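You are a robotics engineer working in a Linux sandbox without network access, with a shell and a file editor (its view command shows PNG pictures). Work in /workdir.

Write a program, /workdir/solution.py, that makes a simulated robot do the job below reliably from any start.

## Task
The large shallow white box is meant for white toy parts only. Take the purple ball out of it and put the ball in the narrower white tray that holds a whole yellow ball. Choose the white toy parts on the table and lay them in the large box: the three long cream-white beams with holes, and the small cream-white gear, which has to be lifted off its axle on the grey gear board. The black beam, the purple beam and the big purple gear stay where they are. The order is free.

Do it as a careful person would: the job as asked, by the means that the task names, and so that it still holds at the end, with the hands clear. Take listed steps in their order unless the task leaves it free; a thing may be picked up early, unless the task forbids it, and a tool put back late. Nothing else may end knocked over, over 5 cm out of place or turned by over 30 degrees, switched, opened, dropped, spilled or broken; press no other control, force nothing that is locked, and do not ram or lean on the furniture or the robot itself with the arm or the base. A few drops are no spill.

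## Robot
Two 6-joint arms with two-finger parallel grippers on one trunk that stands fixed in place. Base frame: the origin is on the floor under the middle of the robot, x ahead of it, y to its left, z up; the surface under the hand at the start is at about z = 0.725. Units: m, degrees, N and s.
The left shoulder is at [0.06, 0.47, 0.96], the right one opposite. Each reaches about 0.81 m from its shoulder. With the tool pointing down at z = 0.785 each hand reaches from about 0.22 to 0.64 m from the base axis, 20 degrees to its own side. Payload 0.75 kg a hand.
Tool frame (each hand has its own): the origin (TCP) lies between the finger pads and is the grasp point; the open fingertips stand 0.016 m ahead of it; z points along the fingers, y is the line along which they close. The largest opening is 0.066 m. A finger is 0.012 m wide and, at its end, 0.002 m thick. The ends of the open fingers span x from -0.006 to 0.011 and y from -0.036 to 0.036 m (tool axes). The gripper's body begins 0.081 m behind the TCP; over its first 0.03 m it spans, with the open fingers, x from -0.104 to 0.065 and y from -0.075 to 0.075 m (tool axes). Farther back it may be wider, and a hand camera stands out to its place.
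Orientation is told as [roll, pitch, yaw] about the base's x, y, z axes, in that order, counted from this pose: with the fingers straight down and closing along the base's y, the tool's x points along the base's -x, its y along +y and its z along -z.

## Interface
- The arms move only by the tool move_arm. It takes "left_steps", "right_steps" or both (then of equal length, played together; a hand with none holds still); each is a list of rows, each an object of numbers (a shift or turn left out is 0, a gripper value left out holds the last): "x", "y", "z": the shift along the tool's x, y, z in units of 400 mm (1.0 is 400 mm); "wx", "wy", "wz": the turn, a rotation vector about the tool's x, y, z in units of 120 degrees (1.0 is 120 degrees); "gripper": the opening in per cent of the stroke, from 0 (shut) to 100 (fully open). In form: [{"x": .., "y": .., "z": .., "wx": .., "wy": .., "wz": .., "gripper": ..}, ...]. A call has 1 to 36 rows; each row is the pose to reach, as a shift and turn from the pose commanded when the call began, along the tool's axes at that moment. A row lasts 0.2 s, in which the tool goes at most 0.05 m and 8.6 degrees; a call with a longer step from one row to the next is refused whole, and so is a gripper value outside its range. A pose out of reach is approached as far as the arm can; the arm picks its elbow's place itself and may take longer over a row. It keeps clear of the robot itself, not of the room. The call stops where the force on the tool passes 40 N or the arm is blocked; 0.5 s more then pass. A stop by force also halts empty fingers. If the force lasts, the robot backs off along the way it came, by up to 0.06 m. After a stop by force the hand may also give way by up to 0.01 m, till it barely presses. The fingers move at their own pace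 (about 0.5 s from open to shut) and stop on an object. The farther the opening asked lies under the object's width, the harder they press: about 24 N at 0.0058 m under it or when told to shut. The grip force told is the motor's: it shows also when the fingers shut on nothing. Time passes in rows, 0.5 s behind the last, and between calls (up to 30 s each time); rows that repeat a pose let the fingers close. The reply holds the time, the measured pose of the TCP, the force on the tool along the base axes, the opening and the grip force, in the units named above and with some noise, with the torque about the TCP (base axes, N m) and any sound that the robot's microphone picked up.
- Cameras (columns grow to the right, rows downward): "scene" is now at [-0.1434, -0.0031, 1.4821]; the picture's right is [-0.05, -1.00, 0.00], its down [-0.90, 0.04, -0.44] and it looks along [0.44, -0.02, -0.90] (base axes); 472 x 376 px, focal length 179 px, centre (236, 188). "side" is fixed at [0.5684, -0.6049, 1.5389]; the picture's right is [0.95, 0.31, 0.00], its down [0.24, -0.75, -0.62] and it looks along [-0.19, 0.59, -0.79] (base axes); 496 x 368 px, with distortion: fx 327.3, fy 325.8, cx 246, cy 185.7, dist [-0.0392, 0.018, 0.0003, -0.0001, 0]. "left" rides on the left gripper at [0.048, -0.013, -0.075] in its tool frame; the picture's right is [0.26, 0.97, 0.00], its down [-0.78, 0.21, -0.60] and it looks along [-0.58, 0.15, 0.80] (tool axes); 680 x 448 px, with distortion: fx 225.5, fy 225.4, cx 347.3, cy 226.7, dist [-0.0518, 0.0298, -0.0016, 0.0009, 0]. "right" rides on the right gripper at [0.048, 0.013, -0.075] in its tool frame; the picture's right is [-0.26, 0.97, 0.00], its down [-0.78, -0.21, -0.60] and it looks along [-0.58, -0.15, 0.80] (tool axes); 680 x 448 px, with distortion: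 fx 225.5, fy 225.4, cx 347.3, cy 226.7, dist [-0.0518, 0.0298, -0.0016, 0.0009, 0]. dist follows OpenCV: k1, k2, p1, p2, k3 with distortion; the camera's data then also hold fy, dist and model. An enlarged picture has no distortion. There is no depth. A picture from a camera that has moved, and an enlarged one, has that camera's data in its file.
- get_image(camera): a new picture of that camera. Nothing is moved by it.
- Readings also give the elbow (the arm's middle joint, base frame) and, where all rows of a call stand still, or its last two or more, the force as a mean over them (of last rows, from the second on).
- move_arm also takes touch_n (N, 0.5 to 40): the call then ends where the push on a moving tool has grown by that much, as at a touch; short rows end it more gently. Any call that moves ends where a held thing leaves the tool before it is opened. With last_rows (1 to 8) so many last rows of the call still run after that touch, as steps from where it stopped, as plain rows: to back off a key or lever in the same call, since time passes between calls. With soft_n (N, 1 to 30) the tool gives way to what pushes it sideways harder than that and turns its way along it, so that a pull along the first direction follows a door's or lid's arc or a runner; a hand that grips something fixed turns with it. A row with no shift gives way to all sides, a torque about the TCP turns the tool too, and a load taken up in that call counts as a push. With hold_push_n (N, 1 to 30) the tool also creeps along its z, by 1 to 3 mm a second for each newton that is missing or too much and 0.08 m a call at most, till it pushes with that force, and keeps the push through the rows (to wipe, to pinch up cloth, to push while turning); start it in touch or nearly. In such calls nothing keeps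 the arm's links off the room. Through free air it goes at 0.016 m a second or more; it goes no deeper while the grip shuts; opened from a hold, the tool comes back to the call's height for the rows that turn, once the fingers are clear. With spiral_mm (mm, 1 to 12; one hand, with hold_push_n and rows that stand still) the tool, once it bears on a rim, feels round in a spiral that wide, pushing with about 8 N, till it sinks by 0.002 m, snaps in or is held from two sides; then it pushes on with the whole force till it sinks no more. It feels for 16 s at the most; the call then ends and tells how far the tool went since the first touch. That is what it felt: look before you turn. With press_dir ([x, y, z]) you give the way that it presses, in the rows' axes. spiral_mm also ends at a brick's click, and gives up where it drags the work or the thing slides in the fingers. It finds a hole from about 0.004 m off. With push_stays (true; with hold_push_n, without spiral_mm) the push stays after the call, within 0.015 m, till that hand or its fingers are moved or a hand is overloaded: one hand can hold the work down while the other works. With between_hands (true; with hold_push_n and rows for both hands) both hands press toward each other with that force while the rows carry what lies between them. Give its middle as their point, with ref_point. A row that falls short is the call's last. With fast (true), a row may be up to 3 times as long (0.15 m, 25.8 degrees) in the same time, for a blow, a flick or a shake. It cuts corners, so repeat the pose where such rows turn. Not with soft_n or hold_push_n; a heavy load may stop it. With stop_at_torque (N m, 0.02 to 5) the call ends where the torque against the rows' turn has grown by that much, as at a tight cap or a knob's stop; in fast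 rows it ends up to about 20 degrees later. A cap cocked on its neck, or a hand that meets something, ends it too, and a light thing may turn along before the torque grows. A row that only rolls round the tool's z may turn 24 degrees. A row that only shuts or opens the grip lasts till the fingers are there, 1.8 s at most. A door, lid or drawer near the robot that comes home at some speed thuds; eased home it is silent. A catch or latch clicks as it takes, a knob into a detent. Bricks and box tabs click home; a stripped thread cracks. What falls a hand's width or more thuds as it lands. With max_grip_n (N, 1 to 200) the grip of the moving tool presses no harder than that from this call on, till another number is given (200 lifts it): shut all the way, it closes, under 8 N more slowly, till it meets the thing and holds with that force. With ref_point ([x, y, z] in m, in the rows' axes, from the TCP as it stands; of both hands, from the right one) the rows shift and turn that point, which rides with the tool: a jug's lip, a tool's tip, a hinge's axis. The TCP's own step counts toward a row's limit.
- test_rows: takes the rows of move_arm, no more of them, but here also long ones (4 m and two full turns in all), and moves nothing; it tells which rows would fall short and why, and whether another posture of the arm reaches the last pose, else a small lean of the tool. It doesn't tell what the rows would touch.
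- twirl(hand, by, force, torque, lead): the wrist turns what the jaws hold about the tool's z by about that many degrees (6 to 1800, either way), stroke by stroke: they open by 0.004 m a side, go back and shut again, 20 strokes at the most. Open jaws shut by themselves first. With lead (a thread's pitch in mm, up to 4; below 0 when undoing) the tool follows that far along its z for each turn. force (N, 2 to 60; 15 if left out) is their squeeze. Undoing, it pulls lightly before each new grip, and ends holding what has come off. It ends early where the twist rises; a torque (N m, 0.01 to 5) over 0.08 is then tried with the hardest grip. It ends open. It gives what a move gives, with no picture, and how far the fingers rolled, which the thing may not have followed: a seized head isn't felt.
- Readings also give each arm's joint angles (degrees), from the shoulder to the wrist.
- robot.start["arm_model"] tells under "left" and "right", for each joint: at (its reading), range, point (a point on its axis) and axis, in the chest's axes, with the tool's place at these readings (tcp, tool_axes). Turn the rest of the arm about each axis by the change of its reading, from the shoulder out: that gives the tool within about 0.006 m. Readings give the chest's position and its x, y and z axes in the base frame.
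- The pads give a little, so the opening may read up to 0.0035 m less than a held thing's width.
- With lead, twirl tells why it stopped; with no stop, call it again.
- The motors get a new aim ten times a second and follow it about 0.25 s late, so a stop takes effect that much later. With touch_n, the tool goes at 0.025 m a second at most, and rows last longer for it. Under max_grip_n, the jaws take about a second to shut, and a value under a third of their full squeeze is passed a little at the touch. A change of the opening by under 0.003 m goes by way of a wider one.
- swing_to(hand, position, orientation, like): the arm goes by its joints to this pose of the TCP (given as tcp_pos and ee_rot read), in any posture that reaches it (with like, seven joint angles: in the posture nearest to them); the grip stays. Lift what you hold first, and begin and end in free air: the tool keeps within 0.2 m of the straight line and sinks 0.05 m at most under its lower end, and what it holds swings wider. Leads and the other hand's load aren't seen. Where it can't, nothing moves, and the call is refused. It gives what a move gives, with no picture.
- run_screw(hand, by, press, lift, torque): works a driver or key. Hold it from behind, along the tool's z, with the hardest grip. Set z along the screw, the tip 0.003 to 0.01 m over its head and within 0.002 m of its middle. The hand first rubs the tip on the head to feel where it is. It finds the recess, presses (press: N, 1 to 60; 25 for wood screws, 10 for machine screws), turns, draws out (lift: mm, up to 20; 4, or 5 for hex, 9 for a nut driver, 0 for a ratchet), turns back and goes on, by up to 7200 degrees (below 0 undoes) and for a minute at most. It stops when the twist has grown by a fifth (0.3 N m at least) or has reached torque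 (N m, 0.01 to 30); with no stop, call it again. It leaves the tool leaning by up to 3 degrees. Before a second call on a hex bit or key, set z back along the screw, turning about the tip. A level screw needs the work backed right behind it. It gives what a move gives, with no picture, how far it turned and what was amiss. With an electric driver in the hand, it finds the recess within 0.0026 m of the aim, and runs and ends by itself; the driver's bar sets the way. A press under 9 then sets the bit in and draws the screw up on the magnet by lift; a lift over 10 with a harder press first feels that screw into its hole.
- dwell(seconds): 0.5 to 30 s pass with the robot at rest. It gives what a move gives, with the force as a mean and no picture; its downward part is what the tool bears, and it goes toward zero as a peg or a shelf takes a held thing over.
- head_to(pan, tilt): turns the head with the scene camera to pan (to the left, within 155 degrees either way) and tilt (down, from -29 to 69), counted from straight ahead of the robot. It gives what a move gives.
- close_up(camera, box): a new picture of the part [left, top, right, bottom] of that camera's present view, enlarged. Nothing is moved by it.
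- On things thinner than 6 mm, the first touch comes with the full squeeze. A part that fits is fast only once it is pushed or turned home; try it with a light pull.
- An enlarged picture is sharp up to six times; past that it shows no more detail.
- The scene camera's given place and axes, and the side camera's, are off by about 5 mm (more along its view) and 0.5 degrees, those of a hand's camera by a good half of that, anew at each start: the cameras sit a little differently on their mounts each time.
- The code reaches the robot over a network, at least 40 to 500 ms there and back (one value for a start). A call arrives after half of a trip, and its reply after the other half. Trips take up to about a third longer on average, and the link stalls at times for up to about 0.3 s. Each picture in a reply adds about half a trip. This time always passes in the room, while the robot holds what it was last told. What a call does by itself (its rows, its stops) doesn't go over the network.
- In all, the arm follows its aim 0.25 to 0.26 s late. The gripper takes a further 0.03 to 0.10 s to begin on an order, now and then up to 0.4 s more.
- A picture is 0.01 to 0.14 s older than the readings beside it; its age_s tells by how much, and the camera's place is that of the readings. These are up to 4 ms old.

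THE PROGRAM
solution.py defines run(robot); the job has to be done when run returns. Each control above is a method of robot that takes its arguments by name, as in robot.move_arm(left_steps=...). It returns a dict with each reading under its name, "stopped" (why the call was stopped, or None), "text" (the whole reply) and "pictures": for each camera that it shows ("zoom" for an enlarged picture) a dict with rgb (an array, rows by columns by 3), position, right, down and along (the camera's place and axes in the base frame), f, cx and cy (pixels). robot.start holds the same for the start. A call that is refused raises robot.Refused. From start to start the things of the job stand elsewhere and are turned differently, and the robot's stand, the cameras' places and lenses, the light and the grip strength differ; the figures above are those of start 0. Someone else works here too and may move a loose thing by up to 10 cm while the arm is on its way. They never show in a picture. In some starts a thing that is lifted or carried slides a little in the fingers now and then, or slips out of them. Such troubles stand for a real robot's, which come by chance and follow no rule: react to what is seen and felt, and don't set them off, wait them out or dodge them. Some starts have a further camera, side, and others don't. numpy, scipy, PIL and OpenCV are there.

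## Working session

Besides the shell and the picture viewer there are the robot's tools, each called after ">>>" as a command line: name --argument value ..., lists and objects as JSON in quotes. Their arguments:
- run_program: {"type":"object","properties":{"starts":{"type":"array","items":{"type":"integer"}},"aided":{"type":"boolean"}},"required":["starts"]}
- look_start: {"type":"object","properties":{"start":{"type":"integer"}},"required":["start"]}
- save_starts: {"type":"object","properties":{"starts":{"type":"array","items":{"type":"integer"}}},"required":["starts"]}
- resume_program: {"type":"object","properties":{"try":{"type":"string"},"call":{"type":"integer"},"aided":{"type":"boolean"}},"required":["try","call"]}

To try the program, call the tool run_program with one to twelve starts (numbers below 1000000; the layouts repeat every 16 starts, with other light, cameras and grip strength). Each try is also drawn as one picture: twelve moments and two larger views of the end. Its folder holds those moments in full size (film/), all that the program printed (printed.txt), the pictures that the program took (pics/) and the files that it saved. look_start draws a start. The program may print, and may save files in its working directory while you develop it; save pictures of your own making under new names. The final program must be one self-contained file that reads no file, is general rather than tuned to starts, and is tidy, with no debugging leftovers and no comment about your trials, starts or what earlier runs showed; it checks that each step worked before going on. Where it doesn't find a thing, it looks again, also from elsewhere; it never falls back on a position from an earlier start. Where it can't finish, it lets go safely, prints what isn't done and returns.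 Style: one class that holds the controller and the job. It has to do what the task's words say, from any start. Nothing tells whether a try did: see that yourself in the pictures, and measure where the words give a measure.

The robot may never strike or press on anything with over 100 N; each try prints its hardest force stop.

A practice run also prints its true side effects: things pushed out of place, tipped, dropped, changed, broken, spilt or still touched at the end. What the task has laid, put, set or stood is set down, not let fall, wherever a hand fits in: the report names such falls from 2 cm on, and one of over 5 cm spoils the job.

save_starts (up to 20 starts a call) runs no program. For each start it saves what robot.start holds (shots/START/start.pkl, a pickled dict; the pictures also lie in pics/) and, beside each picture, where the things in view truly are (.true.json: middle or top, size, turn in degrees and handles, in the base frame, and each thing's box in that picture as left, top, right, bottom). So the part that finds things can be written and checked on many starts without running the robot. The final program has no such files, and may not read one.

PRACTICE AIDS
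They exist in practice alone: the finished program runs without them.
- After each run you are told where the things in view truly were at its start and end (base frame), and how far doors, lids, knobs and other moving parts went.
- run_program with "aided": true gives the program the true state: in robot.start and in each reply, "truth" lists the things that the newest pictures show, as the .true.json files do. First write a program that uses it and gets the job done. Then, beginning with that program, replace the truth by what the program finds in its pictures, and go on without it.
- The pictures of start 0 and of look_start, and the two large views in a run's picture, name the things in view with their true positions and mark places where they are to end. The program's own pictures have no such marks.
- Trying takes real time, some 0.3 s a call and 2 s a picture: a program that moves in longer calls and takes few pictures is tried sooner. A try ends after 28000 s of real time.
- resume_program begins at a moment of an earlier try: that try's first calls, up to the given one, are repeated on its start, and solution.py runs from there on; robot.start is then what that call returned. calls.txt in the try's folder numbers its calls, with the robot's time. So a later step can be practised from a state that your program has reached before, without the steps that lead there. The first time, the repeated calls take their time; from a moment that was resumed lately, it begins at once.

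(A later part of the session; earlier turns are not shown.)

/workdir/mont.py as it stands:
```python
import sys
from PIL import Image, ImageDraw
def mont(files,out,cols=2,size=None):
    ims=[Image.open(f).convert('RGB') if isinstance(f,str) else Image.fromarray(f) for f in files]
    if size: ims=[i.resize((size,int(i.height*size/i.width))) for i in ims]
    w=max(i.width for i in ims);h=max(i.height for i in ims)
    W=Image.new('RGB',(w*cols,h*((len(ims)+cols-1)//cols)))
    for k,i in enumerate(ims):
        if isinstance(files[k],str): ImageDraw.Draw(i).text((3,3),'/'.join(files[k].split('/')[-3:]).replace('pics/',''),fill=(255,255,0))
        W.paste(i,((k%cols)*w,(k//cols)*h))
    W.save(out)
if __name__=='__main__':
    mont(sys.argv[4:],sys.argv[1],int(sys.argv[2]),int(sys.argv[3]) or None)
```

View /workdir/v/a.png

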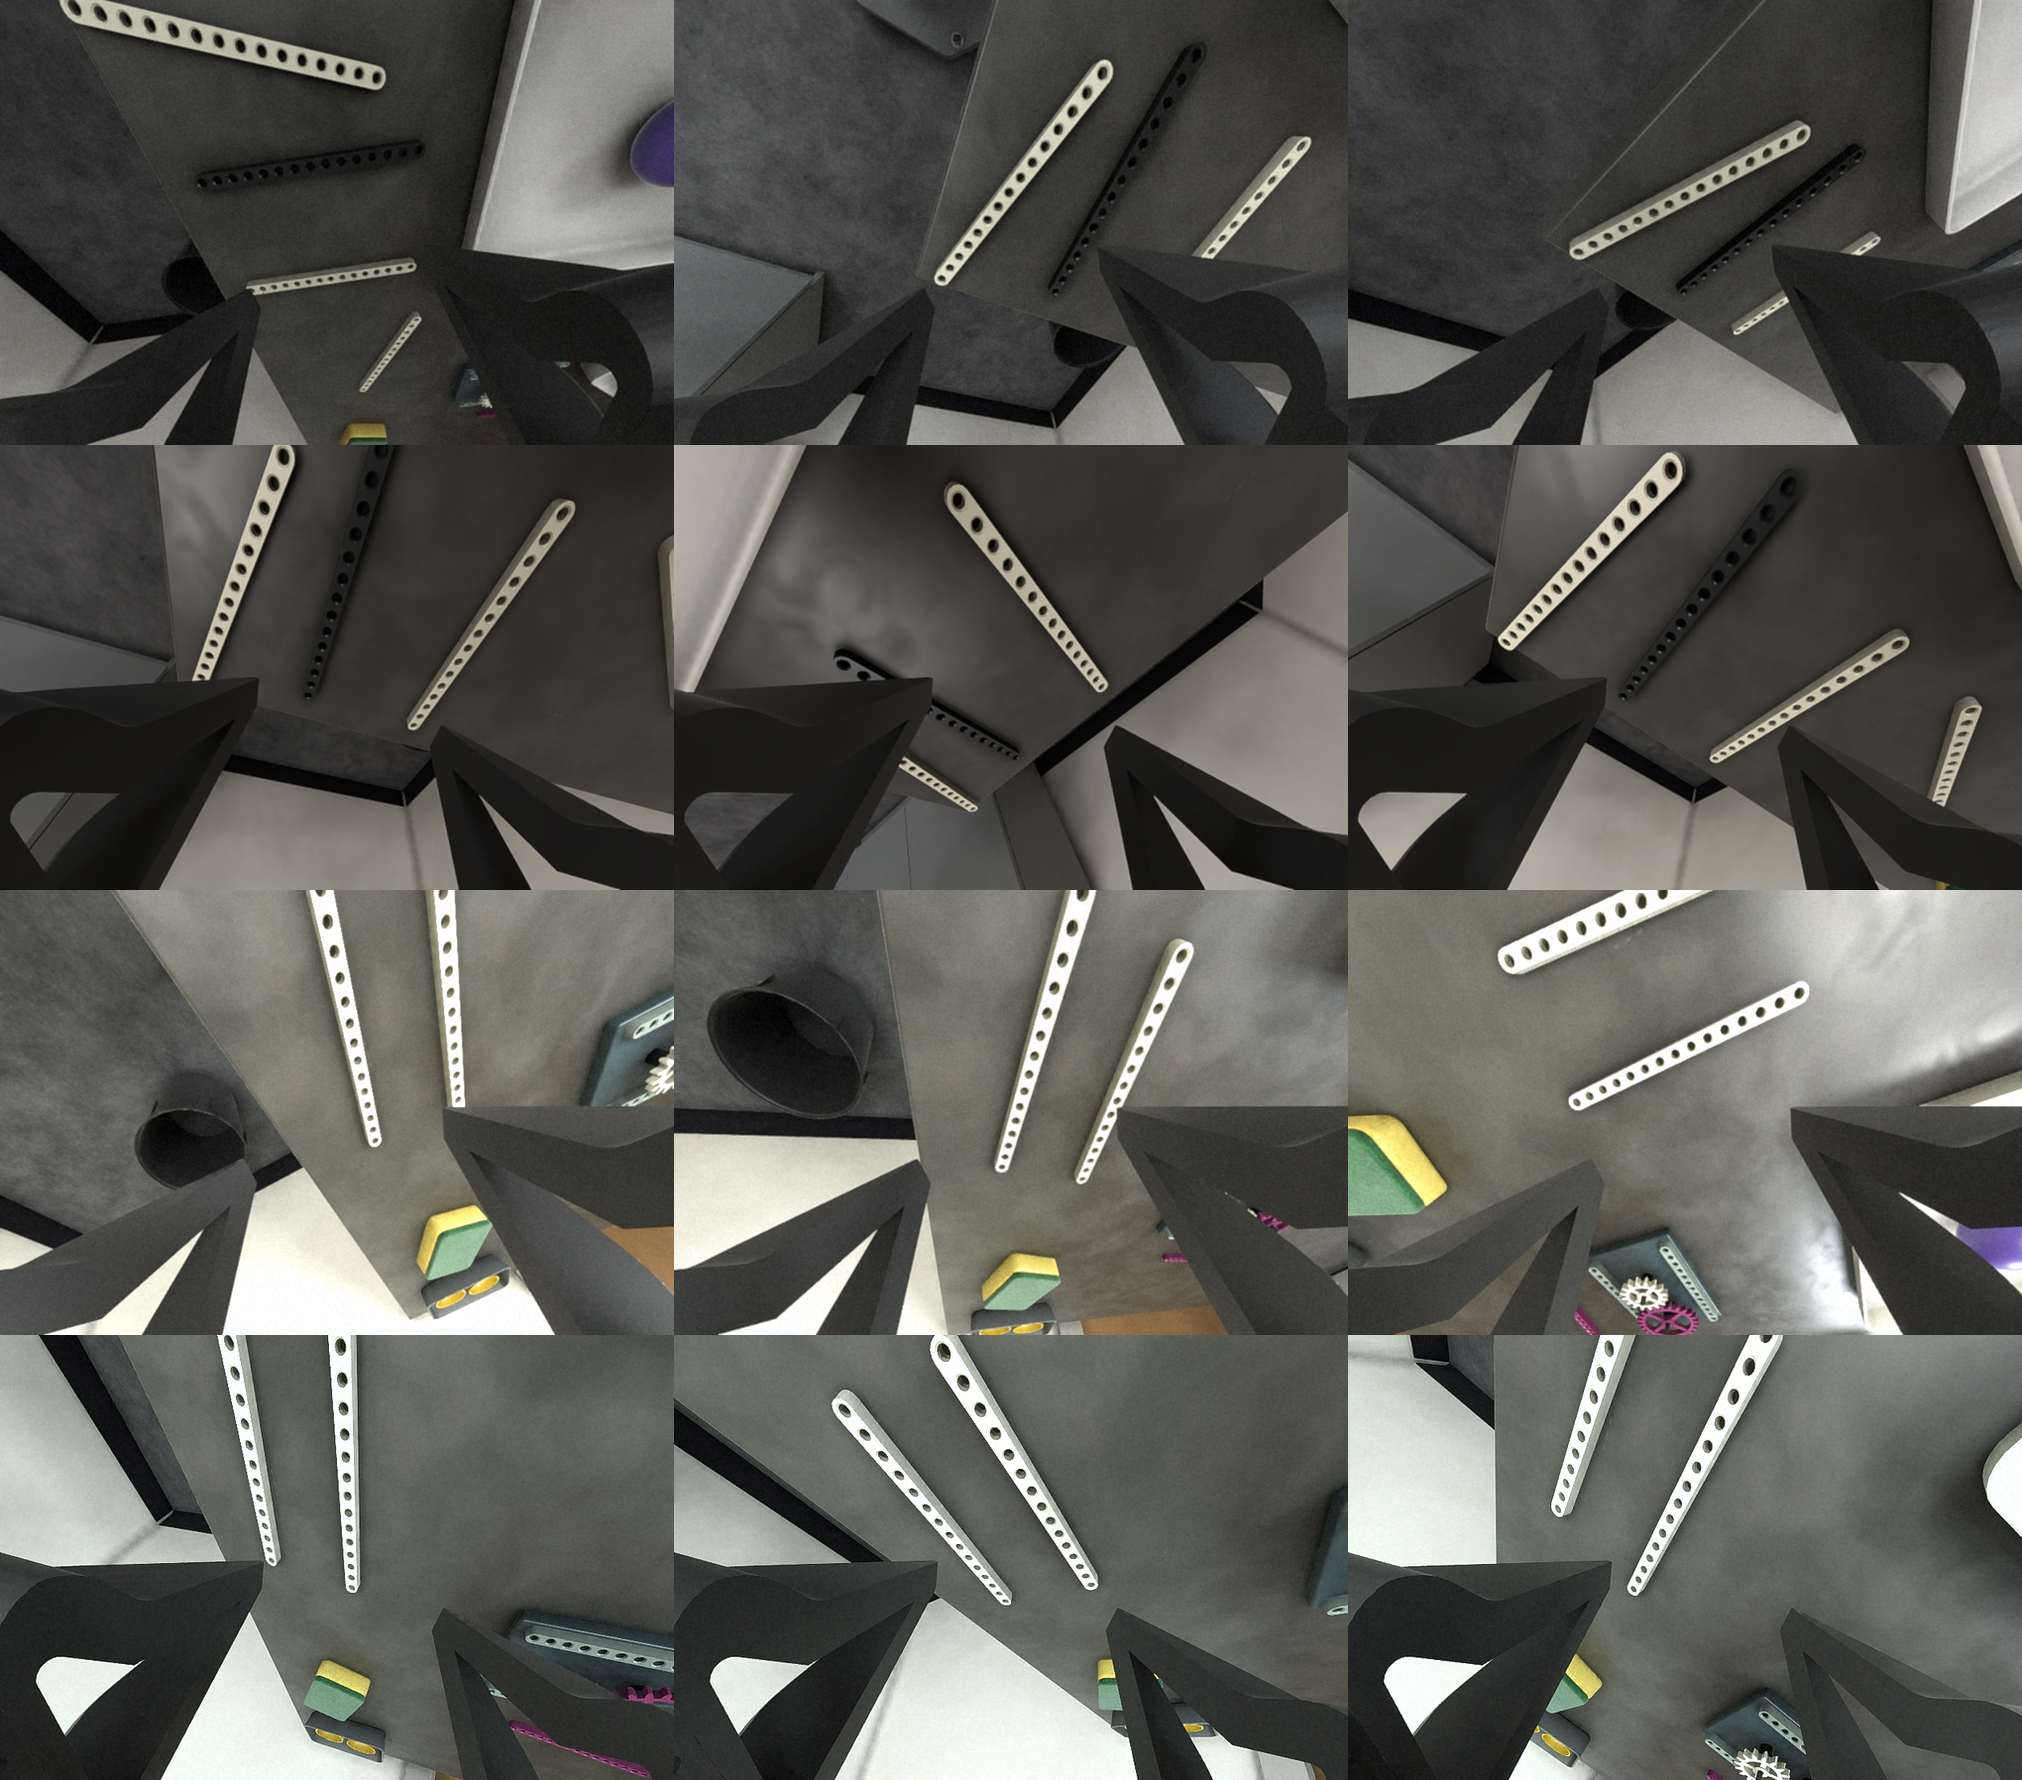

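```bash
cd /workdir; cat > solution.py <<'E'
import numpy as np, pickle, time
from scipy.spatial.transform import Rotation as Rot
R0=np.diag([-1.,1.,-1.])
SH={'left':np.array([.06,.47,.96]),'right':np.array([.06,-.47,.96])}
L1,L2,L3=.3058,.3,.1997
def ik(h,p,R):
    d=p-L3*R[:,2]-SH[h]; L=np.linalg.norm(d)
    az=np.arctan2(d[1],d[0]); a=np.arccos(d[2]/L)
    up=a-np.arccos(min(1,(L1**2+L*L-L2**2)/(2*L1*L))); fo=a+np.arccos(min(1,(L2**2+L*L-L1**2)/(2*L2*L)))
    F=Rot.from_euler('ZY',[az,fo]).as_matrix()
    q=Rot.from_matrix(F.T@R).as_euler('ZYZ',degrees=True)
    return np.r_[np.degrees([az,up,fo-up]),q]
def fk(h,q):
    az,up,el=np.radians(q[:3]); fo=up+el
    r=L1*np.sin(up)+L2*np.sin(fo); z=L1*np.cos(up)+L2*np.cos(fo)
    R=(Rot.from_euler('ZY',[az,fo])*Rot.from_euler('ZYZ',q[3:],degrees=True)).as_matrix()
    return SH[h]+[r*np.cos(az),r*np.sin(az),z]+L3*R[:,2],R
def pose(r,h):
    return np.array(r[h+'_tcp_pos']), Rot.from_euler('xyz',r[h+'_ee_rot'],degrees=True).as_matrix()@R0
def run(robot):
    rng=np.random.default_rng(int(robot.start['left_tcp_pos'][2]*1e4))
    log=[]
    def swing(h,p,R):
        return robot.swing_to(hand=h,position=list(map(float,p)),orientation=list(map(float,Rot.from_matrix(R@R0).as_euler('xyz',degrees=True))))
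    def rows(h,u0,us):
        p0,Ra=fk(h,u0); o=[]
        for u in us:
            p,R=fk(h,u); t=Ra.T@(p-p0)/.4; w=Rot.from_matrix(Ra.T@R).as_rotvec(degrees=True)/120
            o.append(dict(zip(['x','y','z','wx','wy','wz'],map(float,np.r_[t,w]))))
        return o
    swing('left',[.25,.4,1.0],R0)
    for h in ['right','left']:
        sg=1 if h=='right' else -1
        p=np.array([.35,-.2*sg,.9]); r=swing(h,p,R0); u=ik(h,p,R0)
        for k in range(45):
            while True:
                if k%3==0:
                    p=np.array([rng.uniform(.28,.62),rng.uniform(-.35,.1)*sg,rng.uniform(.84,.92)])
                    if p[0]>.45 and p[1]>.12: continue
                    d=p-SH[h]; az=np.arctan2(d[1],d[0])
                    R=(Rot.from_euler('z',az+rng.uniform(-.6,.6))*Rot.from_euler('y',-rng.uniform(0,35),degrees=True)*Rot.from_euler('z',rng.uniform(-60,60),degrees=True)).as_matrix()@R0
                    v=ik(h,p,R)
                else:
                    v=u+rng.choice([-1,1],6)*rng.uniform(.2,1,6)*[2,5,4,3,3,3]
                p,R=fk(h,v)
                if 22<v[2] and v[4]>20 and p[2]>.83 and abs(v[5])<120: break
            n=int(max(np.abs(v-u).max()/2.5,3)); n=min(n,36)
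            try: r=robot.move_arm(**{h+'_steps':rows(h,u,[u+(v-u)*(i+1)/n for i in range(n)])})
            except robot.Refused as e: print('refused',e); continue
            q=ik(h,*pose(r,h))
            r2=robot.dwell(seconds=1) if k%5==0 else r
            r.pop('truth',None)
            log.append((h,u,v,q,ik(h,*pose(r2,h)),r))
            u=v
            if r['stopped'] or 'short' in r['text']:
                print(h,v.round(1),r['stopped'],r['text'][-500:]); r=swing(h,p,R)
        swing(h,[.25,-.4*sg,1.0],R0)
    pickle.dump(log,open('log.pkl','wb'))
E
```

```text
(no output)
```

>>> run_program --starts '[0,11,12]'

```text
start 0: the program ran to its end; ended at 293 s after 113 calls; force stops 0; side effects: none; picture: runs/004_start0/film.png
truly, at the start (base frame, m): plastic ball middle [0.3, -0.07, 0.755], turned -90.0 degrees; white ball tray top [0.582, 0.204, 0.728], turned 57.0 degrees; long kit beam middle [0.261, -0.289, 0.729], turned -85.0 degrees; white empty parts tray top [0.3, -0.07, 0.728], turned -90.0 degrees; long kit beam middle [0.461, -0.331, 0.729], turned -105.0 degrees; long kit beam middle [0.38, -0.3, 0.729], turned -90.0 degrees; small gear middle [0.59, -0.105, 0.758], turned -90.0 degrees; empty parts tray middle [0.3, -0.07, 0.74], turned -90.0 degrees; long kit beam middle [0.29, -0.3, 0.729], turned -90.0 degrees; plastic ball middle [0.534, 0.16, 0.755], turned 59.0 degrees; big gear middle [0.59, -0.055, 0.758], turned -90.0 degrees; gear board middle [0.59, -0.08, 0.747], turned -90.0 degrees; ball tray middle [0.582, 0.204, 0.742], turned 57.0 degrees
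truly, at the end (base frame, m): plastic ball middle [0.3, -0.07, 0.755], turned -90.0 degrees; white ball tray top [0.582, 0.204, 0.728], turned 57.0 degrees; long kit beam middle [0.261, -0.289, 0.729], turned -85.0 degrees; white empty parts tray top [0.3, -0.07, 0.728], turned -90.0 degrees; long kit beam middle [0.461, -0.331, 0.729], turned -105.0 degrees; long kit beam middle [0.38, -0.3, 0.729], turned -90.0 degrees; small gear middle [0.59, -0.105, 0.758], turned -90.0 degrees; long kit beam middle [0.29, -0.3, 0.729], turned -90.0 degrees; printer front flap middle [0.52, 0.575, 0.935], turned to -0.0 degrees (shut 0.0, open 88.0); funnel middle [0.32, 0.64, 0.787], turned -90.0 degrees; print key middle [0.624, 0.427, 1.151], slid to -0.0 (shut 0.0, open 0.002); stop key middle [0.626, 0.394, 1.151], slid to -0.0 (shut 0.0, open 0.002); empty parts tray middle [0.3, -0.07, 0.74], turned -90.0 degrees; plastic ball middle [0.534, 0.16, 0.755], turned 59.0 degrees
truly, parts that move: printer front flap turns from 0 (shut) to 88 (open) degrees: -0 at the start, -0 to -0 on the way, -0 at the end; print key slides from 0 (shut) to 2 (open) mm: -0 at the start, -0 to -0 on the way, -0 at the end; stop key slides from 0 (shut) to 2 (open) mm: -0 at the start, -0 to -0 on the way, -0 at the end; printer paper drawer slides from 0 (shut) to 310 (open) mm: 0 at the start, 0 to 0 on the way, 0 at the end

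start 11: the program ran to its end; ended at 277 s after 113 calls; force stops 0; side effects: none; picture: runs/004_start11/film.png
truly, at the start (base frame, m): plastic ball middle [0.301, 0.13, 0.755], turned -90.0 degrees; white ball tray top [0.48, 0.393, 0.728], turned 170.0 degrees; long kit beam middle [0.224, -0.137, 0.729], turned -60.0 degrees; white empty parts tray top [0.301, 0.13, 0.728], turned -90.0 degrees; long kit beam middle [0.48, -0.073, 0.729], turned 0.0 degrees; long kit beam middle [0.468, -0.133, 0.729], turned -7.0 degrees; small gear middle [0.59, 0.095, 0.758], turned -90.0 degrees; long kit beam middle [0.291, -0.1, 0.729], turned -90.0 degrees; empty parts tray middle [0.301, 0.13, 0.74], turned -90.0 degrees; plastic ball middle [0.539, 0.367, 0.755], turned 172.0 degrees; ball tray middle [0.48, 0.393, 0.742], turned 170.0 degrees; big gear middle [0.59, 0.145, 0.758], turned -90.0 degrees; gear board middle [0.59, 0.12, 0.747], turned -90.0 degrees
truly, at the end (base frame, m): plastic ball middle [0.301, 0.13, 0.755], turned -90.0 degrees; white ball tray top [0.48, 0.393, 0.728], turned 170.0 degrees; long kit beam middle [0.224, -0.137, 0.729], turned -60.0 degrees; white empty parts tray top [0.301, 0.13, 0.728], turned -90.0 degrees; long kit beam middle [0.48, -0.073, 0.729], turned 0.0 degrees; long kit beam middle [0.468, -0.133, 0.729], turned -7.0 degrees; small gear middle [0.59, 0.095, 0.758], turned -90.0 degrees; ball tray middle [0.48, 0.393, 0.742], turned 170.0 degrees; plastic ball middle [0.539, 0.367, 0.755], turned 172.0 degrees; empty parts tray middle [0.301, 0.13, 0.74], turned -90.0 degrees; printer power switch middle [0.521, 0.591, 0.791], turned to 24.0 degrees (shut 0.0, open 24.0); long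 kit beam middle [0.291, -0.1, 0.729], turned -90.0 degrees
truly, parts that move: printer power switch turns from 0 (shut) to 24 (open) degrees: 24 at the start, 24 to 24 on the way, 24 at the end

start 12: the program ran to its end; ended at 246 s after 113 calls; force stops 0; side effects: none; picture: runs/004_start12/film.png
truly, at the start (base frame, m): plastic ball middle [0.389, -0.12, 0.755], turned -90.0 degrees; white ball tray top [0.533, 0.122, 0.728], turned 173.0 degrees; long kit beam middle [0.33, -0.357, 0.729], turned 91.0 degrees; white empty parts tray top [0.389, -0.12, 0.728], turned -90.0 degrees; long kit beam middle [0.592, -0.357, 0.729], turned -154.0 degrees; long kit beam middle [0.469, -0.35, 0.729], turned -90.0 degrees; small gear middle [0.64, -0.155, 0.758], turned -90.0 degrees; long kit beam middle [0.379, -0.35, 0.729], turned -90.0 degrees; empty parts tray middle [0.389, -0.12, 0.74], turned -90.0 degrees; ball tray middle [0.533, 0.122, 0.742], turned 173.0 degrees; plastic ball middle [0.593, 0.098, 0.755], turned 175.0 degrees; big gear middle [0.64, -0.105, 0.758], turned -90.0 degrees; gear board middle [0.64, -0.13, 0.747], turned -90.0 degrees
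truly, at the end (base frame, m): plastic ball middle [0.389, -0.12, 0.755], turned -90.0 degrees; white ball tray top [0.533, 0.122, 0.728], turned 173.0 degrees; long kit beam middle [0.33, -0.357, 0.729], turned 91.0 degrees; white empty parts tray top [0.389, -0.12, 0.728], turned -90.0 degrees; long kit beam middle [0.592, -0.357, 0.729], turned -154.0 degrees; long kit beam middle [0.469, -0.35, 0.729], turned -90.0 degrees; small gear middle [0.64, -0.155, 0.758], turned -90.0 degrees; long kit beam middle [0.379, -0.35, 0.729], turned -90.0 degrees; funnel middle [0.37, 0.59, 0.787], turned -90.0 degrees; printer front flap middle [0.57, 0.525, 0.935], turned to -0.0 degrees (shut 0.0, open 88.0); empty parts tray middle [0.389, -0.12, 0.74], turned -90.0 degrees
truly, parts that move: printer front flap turns from 0 (shut) to 88 (open) degrees: -0 at the start, -0 to -0 on the way, -0 at the end; printer paper drawer slides from 0 (shut) to 310 (open) mm: 0 at the start, 0 to 0 on the way, 0 at the end
```

```bash
cd /workdir; cp solution.py exp_motion.py; cat > ana3.py <<'E'
import numpy as np,pickle
from exp_motion import *
np.set_printoptions(suppress=True,linewidth=200,precision=2)
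allX=[]
for s in [0,11,12]:
    log=pickle.load(open(f'runs/004_start{s}/log.pkl','rb'))
    for h in ['right','left']:
        L=[l for l in log if l[0]==h]
        u=np.array([l[1] for l in L]);v=np.array([l[2] for l in L]);q=np.array([l[3] for l in L]);q2=np.array([l[4] for l in L])
        e=q-v; d=np.sign(v-u); ok=np.abs(v-u)>np.array([.7,3,1.5,.8,1.4,1.3])
        print(s,h,'creep',np.abs(q2-q).max(0))
        for j in range(6):
            up=np.radians(q[:,1]);fo=up+np.radians(q[:,2])
            tz=np.array([fk(h,x)[1][:,2] for x in q]); az=np.radians(q[:,0]); tr=tz[:,0]*np.cos(az)+tz[:,1]*np.sin(az)
            cols=[np.ones(len(q)),d[:,j]]
            if j==1: cols+=[np.sin(up),np.sin(up)*d[:,j]]
            if j==2: cols+=[np.sin(up)]
            if j==4: cols+=[tr]
            A=np.array(cols).T[ok[:,j]]; c,*_=np.linalg.lstsq(A,e[ok[:,j],j],rcond=None)
            print('   j',j,c,'rms',np.std(A@c-e[ok[:,j],j]).round(3))
        for l in L:
            if l[2][2]<34: print('      ',l[2],l[5][h+'_wrist_force'])
E
python3 ana3.py
```

```text
0 right creep [0.15 0.1  0.26 0.14 0.29 0.26]
   j 0 [-0.   -0.21] rms 0.071
   j 1 [ 0.62 -0.9   1.32 -0.56] rms 0.122
   j 2 [ 0.16 -0.46  0.21] rms 0.161
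   j 3 [ 0.05 -0.19] rms 0.196
   j 4 [ 0.04 -0.19  0.33] rms 0.178
   j 5 [-0.05 -0.17] rms 0.242
0 left creep [0.06 0.13 0.32 0.15 0.15 0.12]
   j 0 [-0.01 -0.16] rms 0.083
   j 1 [ 0.61 -0.77  1.18 -0.76] rms 0.1
   j 2 [ 0.27 -0.49  0.17] rms 0.162
   j 3 [ 0.02 -0.15] rms 0.188
   j 4 [-0.04 -0.23  0.37] rms 0.194
   j 5 [-0.02 -0.26] rms 0.267
11 right creep [0.06 0.12 0.2  0.4  0.18 0.31]
   j 0 [-0.02 -0.15] rms 0.093
   j 1 [ 0.62 -0.78  1.25 -0.59] rms 0.139
   j 2 [ 0.23 -0.42  0.27] rms 0.179
   j 3 [-0.02 -0.18] rms 0.19
   j 4 [-0.11 -0.23  0.38] rms 0.182
   j 5 [-0.02 -0.24] rms 0.265
11 left creep [0.1  0.2  0.3  0.48 0.37 0.34]
   j 0 [ 0.01 -0.22] rms 0.1
   j 1 [ 0.64 -0.74  1.09 -0.71] rms 0.192
   j 2 [ 0.17 -0.47  0.58] rms 0.256
   j 3 [-0.03 -0.2 ] rms 0.226
   j 4 [-0.12 -0.27  0.34] rms 0.219
   j 5 [ 0.07 -0.22] rms 0.282
       [-61.    62.22  30.93   0.8   83.94 -55.41] [-15.1, 28.4, -3.4]
       [-30.29  65.44  32.57 -20.71  46.66  94.76] [-10.0, 5.2, -3.8]
       [-51.2   62.07  33.53   6.28  74.46 -59.96] [1.4, -0.5, -1.9]
       [-40.82  61.2   30.93  -7.    68.17 -14.87] [-5.1, 4.2, -7.4]
       [-38.83  57.03  30.07  -6.14  65.71 -17.8 ] [12.7, -12.2, -2.5]
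12 right creep [0.09 0.14 0.29 0.17 0.15 0.24]
   j 0 [-0.01 -0.19] rms 0.076
   j 1 [ 0.33 -0.88  1.73 -0.65] rms 0.139
   j 2 [ 0.59 -0.5  -0.36] rms 0.258
   j 3 [-0.02 -0.17] rms 0.191
   j 4 [ 0.03 -0.15  0.12] rms 0.223
   j 5 [-0.05 -0.26] rms 0.236
       [ 53.65  62.43  27.97  -5.7   74.96 -24.53] [-17.5, -25.1, -3.8]
       [ 51.93  59.14  30.66  -7.4   74.18 -26.55] [21.5, 28.0, 0.9]
       [ 51.05  56.75  32.1   -4.98  75.05 -24.96] [19.9, 26.4, -0.4]
12 left creep [0.08 0.09 0.23 0.25 0.24 0.5 ]
   j 0 [ 0.03 -0.13] rms 0.116
   j 1 [ 0.63 -0.71  1.05 -0.51] rms 0.14
   j 2 [ 0.36 -0.45  0.  ] rms 0.18
   j 3 [ 0.01 -0.17] rms 0.256
   j 4 [ 0.02 -0.3   0.06] rms 0.211
   j 5 [ 0.03 -0.18] rms 0.352
```

```bash
cd /workdir; cat > ana3.py <<'E'
import numpy as np,pickle
from exp_motion import *
np.set_printoptions(suppress=True,linewidth=200,precision=2)
L=[]
for s in [0,11,12]: L+=pickle.load(open(f'runs/004_start{s}/log.pkl','rb'))
u=np.array([l[1] for l in L]);v=np.array([l[2] for l in L]);q=np.array([l[3] for l in L]);q2=np.array([l[4] for l in L])
n=np.minimum(36,np.maximum(np.abs(v-u).max(1)/2.5,3).astype(int))
sp=np.abs(v-u)/n[:,None]
d=np.sign(v-u)
s=np.zeros_like(q); s[:,1]=.6+1.2*np.sin(np.radians(q[:,1])); s[:,2]=.35
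b=np.zeros_like(q)+[.18,0,.47,.2,.2,.2]; b[:,1]=.8+.62*np.sin(np.radians(q[:,1]))
lag=-(q-v-s)*d
for j in range(6):
    ok=np.abs(v-u)[:,j]>2.2*b[:,j]+.3
    print(j,[ (lo,round(lag[ok&(sp[:,j]>lo)&(sp[:,j]<=hi),j].mean(),2).item(),round(lag[ok&(sp[:,j]>lo)&(sp[:,j]<=hi),j].std(),2).item()) for lo,hi in [(0,.3),(.3,.6),(.6,1),(1,2),(2,4)] if (ok&(sp[:,j]>lo)&(sp[:,j]<=hi)).sum()>3])
    m=np.abs(q2-q).sum(1)>0
    print('  creep toward',((q2-q)*d)[m,j].mean().round(2),(q2-q)[m,j].std().round(2))
for l in L[:12]: print(l[2]-l[1],l[3]-l[2],l[4]-l[3])
E
python3 ana3.py
```

```text
0 [(0, 0.15, 0.09), (0.3, 0.19, 0.1), (0.6, 0.16, 0.1), (1, 0.24, 0.12), (2, 0.15, 0.06)]
  creep toward 0.03 0.05
1 [(0, 1.02, 0.2), (0.3, 1.11, 0.17), (0.6, 1.13, 0.26), (1, 1.18, 0.22), (2, 1.21, 0.28)]
  creep toward 0.06 0.08
2 [(0, 0.36, 0.15), (0.3, 0.45, 0.19), (0.6, 0.47, 0.18), (1, 0.47, 0.26), (2, 0.57, 0.29)]
  creep toward 0.11 0.14
3 [(0, 0.14, 0.19), (0.3, 0.14, 0.22), (0.6, 0.19, 0.19), (1, 0.31, 0.22), (2, 0.44, 0.19)]
  creep toward 0.07 0.13
4 [(0, 0.18, 0.19), (0.3, 0.25, 0.2), (0.6, 0.26, 0.21), (1, 0.29, 0.29), (2, 0.47, 0.15)]
  creep toward 0.08 0.12
5 [(0, 0.06, 0.22), (0.3, 0.17, 0.24), (0.6, 0.18, 0.29), (1, 0.34, 0.21), (2, 0.28, 0.28)]
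  creep toward 0.02 0.13
[ 15.76  23.44 -24.9   -1.41 -26.83 -78.52] [-0.12  0.21  0.93 -0.16  0.44  0.48] [ 0.04  0.1  -0.26 -0.13 -0.04  0.08]
[ 1.94 -4.36 -2.86  0.99 -2.66  1.81] [-0.2   3.15  0.53 -0.3   0.57 -0.05] [0. 0. 0. 0. 0. 0.]
[ 1.96  3.16  0.97  2.94 -1.44  0.61] [-0.18  0.32  0.03 -0.13 -0.03 -0.25] [0. 0. 0. 0. 0. 0.]
[-34.29   8.53 -21.9   -6.28  34.08  98.39] [ 0.22  0.27  0.96  0.22 -0.17 -0.2 ] [0. 0. 0. 0. 0. 0.]
[-1.69 -2.75  2.41  1.71 -2.64  2.88] [ 0.09  2.99 -0.27  0.18  0.53 -0.2 ] [0. 0. 0. 0. 0. 0.]
[ 0.66 -1.68 -3.07 -3.   -2.87  2.48] [-0.27  2.82  1.05  0.29  0.16 -0.02] [ 0.02 -0.09 -0.02  0.01 -0.2  -0.03]
[ 10.3  -19.16  50.06  13.54 -17.72 -56.52] [-0.21  2.23  0.06  0.19  0.02  0.11] [0. 0. 0. 0. 0. 0.]
[ 1.42 -2.89  2.02  1.41  0.87 -1.1 ] [-0.13  2.35 -0.15 -0.47 -0.35  0.61] [0. 0. 0. 0. 0. 0.]
[-1.05  1.63  3.05 -1.05 -0.94  2.01] [ 0.27  0.58  0.07  0.18 -0.07 -0.03] [0. 0. 0. 0. 0. 0.]
[ 31.37  13.27 -22.24 -26.81  -1.    26.16] [-0.15  0.21  0.84  0.29  0.15 -0.09] [0. 0. 0. 0. 0. 0.]
[ 1.66 -4.57 -1.34 -2.25  3.   -0.73] [-0.25  2.74  0.84  0.45 -0.19 -0.11] [ 0.02 -0.04 -0.17 -0.03  0.13 -0.01]
[-0.6  -4.82 -3.69  0.85  0.71  1.93] [ 0.15  2.52  0.87 -0.02  0.16 -0.44] [0. 0. 0. 0. 0. 0.]
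```

```bash
mkdir -p /workdir/src && cd /workdir && cat > src/head.py <<'E'
"""Sort the toy kit: purple ball into the ball tray, white beams and white gear into the large box."""

import cv2
import numpy as np
from scipy.optimize import least_squares
from scipy.spatial.transform import Rotation

TABLE = 0.725
UP = np.array([0.0, 0.0, 1.0])
POINT_DOWN = np.diag([-1.0, 1.0, -1.0])
SIDE = {"left": 1.0, "right": -1.0}
OPENING = 0.066


def turn(axis, angle):
    """Rotation matrices about the base axis 0, 1 or 2, for one angle or an array of angles (radians)."""
    angle = np.asarray(angle, float)
    i, j = (axis + 1) % 3, (axis + 2) % 3
    m = np.zeros(angle.shape + (3, 3))
    m[..., axis, axis] = 1.0
    m[..., i, i] = m[..., j, j] = np.cos(angle)
    m[..., j, i] = np.sin(angle)
    m[..., i, j] = -np.sin(angle)
    return m


def wrap(angle, period=2 * np.pi):
    return (angle + period / 2) % period - period / 2


class Sorter:
    def __init__(self, robot):
        self.robot = robot
        self.state = robot.start
        self.shoulder, self.links, self.command, self.twist, self.shift = {}, {}, {}, {}, {}
        for hand in SIDE:
            model = robot.start["arm_model"][hand]
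            chain = np.array([model["point"][1], model["point"][3], model["point"][5], model["tcp"]])
            self.shoulder[hand] = chain[0] + robot.start["chest position"]
            self.links[hand] = np.linalg.norm(np.diff(chain, axis=0), axis=1)
            self.command[hand] = self.joints(hand)
            self.twist[hand] = np.eye(3)
            self.shift[hand] = np.zeros(3)

E
cat > src/motion.py <<'E'
    # ---------------------------------------------------------------- kinematics

    def inverse(self, hand, place, axes):
        """Joint angles (azimuth, shoulder, elbow, three of the wrist) for tool poses; the elbow is 0 out of reach."""
        upper, fore, tool = self.links[hand]
        d = place - tool * axes[..., 2] - self.shoulder[hand]
        span = np.linalg.norm(d, axis=-1)
        azimuth = np.arctan2(d[..., 1], d[..., 0])
        slope = np.arccos(d[..., 2] / span)
        lift = slope - np.arccos(np.clip((upper**2 + span**2 - fore**2) / (2 * upper * span), -1, 1))
        drop = slope + np.arccos(np.clip((fore**2 + span**2 - upper**2) / (2 * fore * span), -1, 1))
        w = np.swapaxes(turn(2, azimuth) @ turn(1, drop), -1, -2) @ axes
        wrist = [np.arctan2(w[..., 1, 2], w[..., 0, 2]), np.arccos(np.clip(w[..., 2, 2], -1, 1)),
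                 np.arctan2(w[..., 2, 1], -w[..., 2, 0])]
        return np.stack([azimuth, lift, drop - lift] + wrist, axis=-1)

    def forward(self, hand, q):
        """Tool place and axes, and the elbow's place, for joint angles."""
        upper, fore, tool = self.links[hand]
        first = turn(2, q[..., 0]) @ turn(1, q[..., 1])
        second = first @ turn(1, q[..., 2])
        axes = second @ turn(2, q[..., 3]) @ turn(1, q[..., 4]) @ turn(2, q[..., 5])
        elbow = self.shoulder[hand] + upper * first[..., 2]
        return elbow + fore * second[..., 2] + tool * axes[..., 2], axes, elbow

    @staticmethod
    def sag_and_play(q):
        """How far each soft joint hangs beyond its command, and the half width of its friction band."""
        load = np.sin(q[1])
        return (np.radians([0, 0.6 + 1.2 * load, 0.35, 0, 0, 0]),
                np.radians([0.17, 0.8 + 0.62 * abs(load), 0.42, 0.15, 0.18, 0.12]))

    def read_pose(self, hand):
        axes = Rotation.from_euler("xyz", self.state[hand + "_ee_rot"], degrees=True).as_matrix() @ POINT_DOWN
        return np.array(self.state[hand + "_tcp_pos"], float), axes

    def joints(self, hand):
        return self.inverse(hand, *self.read_pose(hand))

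    def pose(self, hand):
        """The tool's pose in the frame of the head camera's map."""
        place, axes = self.read_pose(hand)
        return place + self.shift[hand], self.twist[hand] @ axes

    def solve(self, hand, place, axes):
        return self.inverse(hand, place - self.shift[hand], self.twist[hand].T @ axes)

    # ---------------------------------------------------------------- motion

    def send(self, hand, commands, opening=None, **options):
        """Play joint commands as rows of move_arm; returns why the call was stopped, or None."""
        origin, frame, _ = self.forward(hand, self.command[hand])
        places, axes, _ = self.forward(hand, np.array(commands))
        shifts = (places - origin) @ frame / 0.4
        turns = Rotation.from_matrix(frame.T @ axes).as_rotvec(degrees=True) / 120
        rows = [dict(zip(("x", "y", "z", "wx", "wy", "wz"), row)) for row in np.hstack([shifts, turns]).tolist()]
        if opening is not None:
            rows[0]["gripper"] = float(np.clip(100 * opening / OPENING, 0, 100))
        self.state = self.robot.move_arm(**{hand + "_steps": rows}, **options)
        self.command[hand] = np.array(commands[-1])
        return self.state["stopped"]

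    def follow(self, hand, path, **options):
        """Lead the joints through these angles, commanding ahead by their sag and friction."""
        q = self.joints(hand)
        sag, play = self.sag_and_play(q)
        lead = np.clip((self.command[hand] - q + sag) / play, -1, 1)
        commands = []
        for goal in path:
            step = goal - q
            lead = np.where(np.abs(step) > np.radians(0.03), np.sign(step), lead)
            if not commands:
                commands.append(q - sag + 0.9 * play * lead)
            sag, play = self.sag_and_play(goal)
            commands.append(goal - sag + play * lead)
            q = np.where(np.abs(step) > np.radians(0.03), goal, q)
        commands = self.thin_steps(hand, commands)
        before = self.joints(hand)
        stopped = None
        while commands and not stopped:
            stopped = self.send(hand, commands[:36], **options)
            commands = commands[36:]
        q = self.joints(hand)
        sag, play = self.sag_and_play(q)
        dragged = (np.abs(q - before) > np.radians(0.25)) | bool(stopped)
        self.command[hand] = q - sag + np.where(dragged, play * lead, np.clip(self.command[hand] - q + sag, -play, play))
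        return stopped

    def thin_steps(self, hand, commands):
        """Split steps that are longer than a row may be."""
        rows, last = [], self.command[hand]
        for goal in commands:
            places, axes, _ = self.forward(hand, np.array([last, goal]))
            angle = Rotation.from_matrix(axes[0].T @ axes[1]).magnitude()
            parts = int(max(np.linalg.norm(places[1] - places[0]) / 0.042, angle / np.radians(7.5))) + 1
            rows += [last + (goal - last) * (k + 1) / parts for k in range(parts)]
            last = goal
        return rows

    def line(self, hand, place, axes, speed):
        """Joint angles, one set a row, along the straight line to a pose; the wrist turns joint by joint."""
        first, last = self.joints(hand), self.solve(hand, place, axes)
        start, _ = self.read_pose(hand)
        end = place - self.shift[hand]
        count = int(max(np.linalg.norm(end - start) / (0.2 * speed), np.abs(last - first).max() / np.radians(5))) + 2
        t = np.arange(1, count + 1) / count
        t = (0.5 * t + 0.25 * (1 - np.cos(np.pi * t)))[:, None]
        _, between, _ = self.forward(hand, first + t * (last - first))
        return self.inverse(hand, start + t * (end - start), between)

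    def go(self, hand, place, axes, speed=0.15, within=0.006, **options):
        """Move in a straight line, then correct until the readings are within so many metres of the goal."""
        for _ in range(4):
            stopped = self.follow(hand, self.line(hand, place, axes, speed), **options)
            if stopped or np.linalg.norm(self.pose(hand)[0] - place) < within:
                break
        return stopped

    def grip(self, hand, opening, **options):
        self.send(hand, [self.command[hand]] * 3, opening=opening, **options)
        return self.state[hand + "_width"]

    def park(self, hand):
        self.go(hand, np.array([0.25, 0.40 * SIDE[hand], 1.08]), turn(2, -0.35 * SIDE[hand]) @ POINT_DOWN,
                speed=0.2, within=0.03)

    # ---------------------------------------------------------------- pictures

    def shoot(self, camera, box):
        """An enlarged picture with its camera's data."""
        picture = self.robot.close_up(camera=camera, box=[int(v) for v in box])["pictures"]["zoom"]
        return self.as_view(picture)

    @staticmethod
    def as_view(picture):
        axes = np.array([picture["right"], picture["down"], picture["along"]], float).T
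        return {"rgb": picture["rgb"], "place": np.array(picture["position"], float), "axes": axes,
                "f": picture["f"], "centre": np.array([picture["cx"], picture["cy"]], float)}

E
cat > src/exp_collect.py <<'E'

def run(robot):
    import pickle
    np.set_printoptions(suppress=True,precision=1,linewidth=200)
    s=Sorter(robot); log=[]
    s.park('left'); s.park('right')
    s.state=robot.head_to(pan=0,tilt=55)
    r=robot.get_image(camera='scene'); base=r['pictures']['scene']; T=r['truth']+robot.start['truth']
    f=base['f']
    log.append(('base',base))
    for c in (-.52,0,.52):
        log.append(('tile',s.shoot('scene',[236+f*(c-.44),188-f*.37,236+f*(c+.44),188+f*.33])))
    def get(n): 
        o={}
        for t in T:
            if t['name']==n: o[tuple(t['centre'])]=t
        return list(o.values())
    box=get('empty parts tray')[0]
    rng=np.random.default_rng(int(f*10))
    def view(h,target,dist,ahead,tilts,yaw=0,tag=''):
        d=target-s.shoulder[h]; az=np.arctan2(d[1],d[0])
        for tilt in tilts:
            R=turn(2,az)@turn(1,-np.radians(tilt))@turn(2,yaw)@POINT_DOWN
            a=np.radians(ahead)
            cam=target-dist*(R@[-np.sin(a),0,np.cos(a)])
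            p=cam-R@[.048,0,-.075]
            q=np.degrees(s.solve(h,p,R))
            if q[2]>38 and 18<q[4]<115 and p[0]>.24:
                s.go(h,s.pose(h)[0]*[1,1,0]+[0,0,max(.86,s.pose(h)[0][2])],s.pose(h)[1])
                s.go(h,p+[0,0,max(0,.86-p[2])],R,within=.02)
                st=s.go(h,p,R,speed=.06,within=.02)
                v=s.shoot(h,[70,0,610,356] if dist>.2 else [150,0,540,257])
                print(tag,h,q,'err',(s.pose(h)[0]-p)*1e3,st)
                log.append((tag,h,v,s.read_pose(h),s.joints(h))); return True
    for h in ('left','right'):
        b=np.array(box['centre'])
        view(h,b,.36,10,range(-10,50,5),0,'box')
        view(h,b,.30,12,range(5,50,5),rng.uniform(-.9,.9),'box')
        view(h,b,.24,14,range(0,50,5),rng.uniform(-.9,.9),'box')
        if view(h,b+[0,0,.015],.14,20,range(0,45,5),0,'ball'): pass
        g=np.array(get('small gear')[0]['centre'])
        if np.linalg.norm((g-s.shoulder[h])[:2])<.68:
            view(h,g,.19,15,range(0,45,5),-.4*SIDE[h],'gear'); view(h,g,.125,22,range(0,45,5),-.4*SIDE[h],'gear')
        for t in get('long kit beam'):
            c=np.array(t['centre'])
            if np.linalg.norm((c-s.shoulder[h])[:2])<.62 and c[1]<.3 and c[0]<.68:
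                d=c-s.shoulder[h]; y=wrap(np.radians(t['yaw'])-np.arctan2(d[1],d[0]),np.pi)
                view(h,c,.18,22,range(0,30,5),y,'beam')
        s.go(h,s.pose(h)[0]*[1,1,0]+[0,0,.9],s.pose(h)[1]); s.park(h)
    pickle.dump((T,log),open('log.pkl','wb'))
E
cat src/head.py src/motion.py src/exp_collect.py > solution.py
```

```text
(no output)
```

>>> run_program --starts '[16,20]' --aided true

```text
start 16: the program ran to its end; ended at 102 s after 67 calls; force stops 0; side effects: none; picture: runs/005_start16/film.png
truly, at the start (base frame, m): plastic ball middle [0.3, -0.07, 0.755], turned -90.0 degrees; white ball tray top [0.582, 0.204, 0.728], turned 57.0 degrees; long kit beam middle [0.261, -0.289, 0.729], turned -85.0 degrees; white empty parts tray top [0.3, -0.07, 0.728], turned -90.0 degrees; long kit beam middle [0.461, -0.331, 0.729], turned -105.0 degrees; long kit beam middle [0.38, -0.3, 0.729], turned -90.0 degrees; small gear middle [0.59, -0.105, 0.758], turned -90.0 degrees; long kit beam middle [0.29, -0.3, 0.729], turned -90.0 degrees; empty parts tray middle [0.3, -0.07, 0.74], turned -90.0 degrees; plastic ball middle [0.534, 0.16, 0.755], turned 59.0 degrees; big gear middle [0.59, -0.055, 0.758], turned -90.0 degrees; gear board middle [0.59, -0.08, 0.747], turned -90.0 degrees; ball tray middle [0.582, 0.204, 0.742], turned 57.0 degrees; sponge middle [0.73, -0.3, 0.741]
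truly, at the end (base frame, m): plastic ball middle [0.3, -0.07, 0.755], turned -90.0 degrees; white ball tray top [0.582, 0.204, 0.728], turned 57.0 degrees; long kit beam middle [0.261, -0.289, 0.729], turned -85.0 degrees; white empty parts tray top [0.3, -0.07, 0.728], turned -90.0 degrees; long kit beam middle [0.461, -0.331, 0.729], turned -105.0 degrees; long kit beam middle [0.38, -0.3, 0.729], turned -90.0 degrees; small gear middle [0.59, -0.105, 0.758], turned -90.0 degrees; printer front flap middle [0.52, 0.575, 0.935], turned to -0.0 degrees (shut 0.0, open 88.0); long kit beam middle [0.29, -0.3, 0.729], turned -90.0 degrees; print key middle [0.624, 0.427, 1.151], slid to -0.0 (shut 0.0, open 0.002); stop key middle [0.626, 0.394, 1.151], slid to -0.0 (shut 0.0, open 0.002); printer power switch middle [0.52, 0.391, 0.791], turned to 24.0 degrees (shut 0.0, open 24.0); funnel middle [0.32, 0.64, 0.787], turned -90.0 degrees
truly, parts that move: printer front flap turns from 0 (shut) to 88 (open) degrees: -0 at the start, -0 to -0 on the way, -0 at the end; print key slides from 0 (shut) to 2 (open) mm: -0 at the start, -0 to -0 on the way, -0 at the end; stop key slides from 0 (shut) to 2 (open) mm: -0 at the start, -0 to -0 on the way, -0 at the end; printer power switch turns from 0 (shut) to 24 (open) degrees: 24 at the start, 24 to 24 on the way, 24 at the end
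box left [-66.1  39.2  48.4  -0.   82.4   0. ] err [0.4 0.3 1. ] None
box left [-65.1  43.   53.6  -0.2  73.5  35.6] err [ 1.4  0.1 -0.6] None
box left [-66.4  55.6  41.6   0.   77.8 -17.8] err [ 1.7 -0.8  3.1] None
ball left [-66.1  65.5  39.2  -0.   70.2   0. ] err [-0.  -1.3 -1.7] None
box right [59.1 39.5 46.1  0.  99.4  0. ] err [-0.4  1.4 -0.4] None
box right [ 57.8  25.2  80.5   0.1  69.3 -39.5] err [ 0.5 -0.1  0.1] None
box right [59.9 36.1 75.4  0.  68.6 44.9] err [-0.7  0.2  1.6] None
ball right [59.1 45.  78.4  0.  56.6 -0. ] err [-0.4  1.2  2.8] None
gear right [ 34.5  60.9  39.2   0.   64.8 -23. ] err [ 1.6  0.7 -0. ] None
gear right [ 34.6  66.   43.5  -0.   50.5 -22.9] err [0.4 0.6 1.3] None
beam right [ 38.6  14.  127.9   0.   38.1 -56.4] err [ 0.5  0.3 -0.1] None
beam right [ 16.9  35.9  92.7   0.   51.4 -58.1] err [ 0.1 -1.   0.1] None
beam right [ 25.2  27.3 107.4   0.   45.3 -64.8] err [-1.6  2.4  1.4] None
beam right [ 33.3  16.3 124.7   0.   39.  -56.7] err [-2.1  0.4  1.3] None

start 20: the program ran to its end; ended at 94 s after 63 calls; force stops 0; side effects: none; picture: runs/005_start20/film.png
truly, at the start (base frame, m): plastic ball middle [0.255, 0.156, 0.755], turned -45.0 degrees; white ball tray top [0.297, 0.479, 0.728], turned 3.0 degrees; long kit beam middle [0.385, -0.071, 0.729], turned -61.0 degrees; white empty parts tray top [0.255, 0.156, 0.728], turned -45.0 degrees; long kit beam middle [0.532, 0.176, 0.729], turned 18.0 degrees; long kit beam middle [0.474, 0.049, 0.729], turned -45.0 degrees; small gear middle [0.492, 0.343, 0.758], turned -45.0 degrees; long kit beam middle [0.41, -0.014, 0.729], turned -45.0 degrees; empty parts tray middle [0.255, 0.156, 0.74], turned -45.0 degrees; big gear middle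 [0.456, 0.379, 0.758], turned -45.0 degrees; plastic ball middle [0.234, 0.492, 0.755], turned 5.0 degrees; ball tray middle [0.297, 0.479, 0.742], turned 3.0 degrees; gear board middle [0.474, 0.361, 0.747], turned -45.0 degrees; long kit beam middle [0.523, 0.495, 0.729], turned -55.0 degrees
truly, at the end (base frame, m): plastic ball middle [0.255, 0.156, 0.755], turned -45.0 degrees; white ball tray top [0.297, 0.479, 0.728], turned 3.0 degrees; long kit beam middle [0.385, -0.071, 0.729], turned -61.0 degrees; white empty parts tray top [0.255, 0.156, 0.728], turned -45.0 degrees; long kit beam middle [0.532, 0.176, 0.729], turned 18.0 degrees; long kit beam middle [0.474, 0.049, 0.729], turned -45.0 degrees; small gear middle [0.492, 0.343, 0.758], turned -45.0 degrees; plastic ball middle [0.234, 0.492, 0.755], turned 5.0 degrees; ball tray middle [0.297, 0.479, 0.742], turned 3.0 degrees; big gear middle [0.456, 0.379, 0.758], turned -45.0 degrees; gear board middle [0.474, 0.361, 0.747], turned -45.0 degrees; empty parts tray middle [0.255, 0.156, 0.74], turned -45.0 degrees
box left [-58.1  27.   66.4  -0.   96.6  -0. ] err [-0.6 -0.1  0.1] None
box left [-56.5   7.9 103.1  -0.2  64.1  41. ] err [-0.1  0.  -1.6] None
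box left [-57.4  19.3 100.9   0.   59.8  27.3] err [ 0.6 -1.3  1.1] None
ball left [-58.1  30.8 103.9   0.   45.2   0. ] err [ 1.8 -1.1 -0.2] None
gear left [-16.3  36.8  80.7   0.   62.5  23. ] err [0.4 0.1 1.1] None
gear left [-16.4  44.   83.2   0.   52.8  22.9] err [-1.7 -0.9 -0.6] None
beam left [-33.5  58.5  50.9   0.   70.7 -51.5] err [-1.1  1.1  0. ] None
beam left [-45.5  59.1  50.2   0.   65.7  -0.5] err [0.7 1.1 0.7] None
beam left [-54.4  60.8  46.9   0.   67.3  -9.4] err [ 1.8 -1.9  1.1] None
box right [ 72.3  57.2  40.9   0.1  66.9 -20.3] err [-0.8  0.4 -1.7] None
ball right [72.7 66.6 40.   0.  53.4 -0. ] err [ 1.2 -0.3  1. ] None
beam right [ 48.8  51.1  64.8   0.   64.1 -70.2] err [-0.3  0.1 -2. ] None
beam right [ 50.5  59.4  49.3   0.2  66.3 -84.6] err [ 0.1  1.7 -0.3] None
```

```bash
cd /workdir; sed -i "s/print(tag,h,q,'err',(s.pose(h)\[0\]-p)\*1e3,st)/st and print(tag,h,q,st)/" src/exp_collect.py; cat src/head.py src/motion.py src/exp_collect.py > solution.py; python3 -c "
import pickle
from mont import mont
T,log=pickle.load(open('runs/005_start20/log.pkl','rb'))
mont([l[1]['rgb'] for l in log[1:4]]+[l[2]['rgb'] for l in log[4:10]],'v/a.png',3,480)
"
```

```text
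(no output)
```

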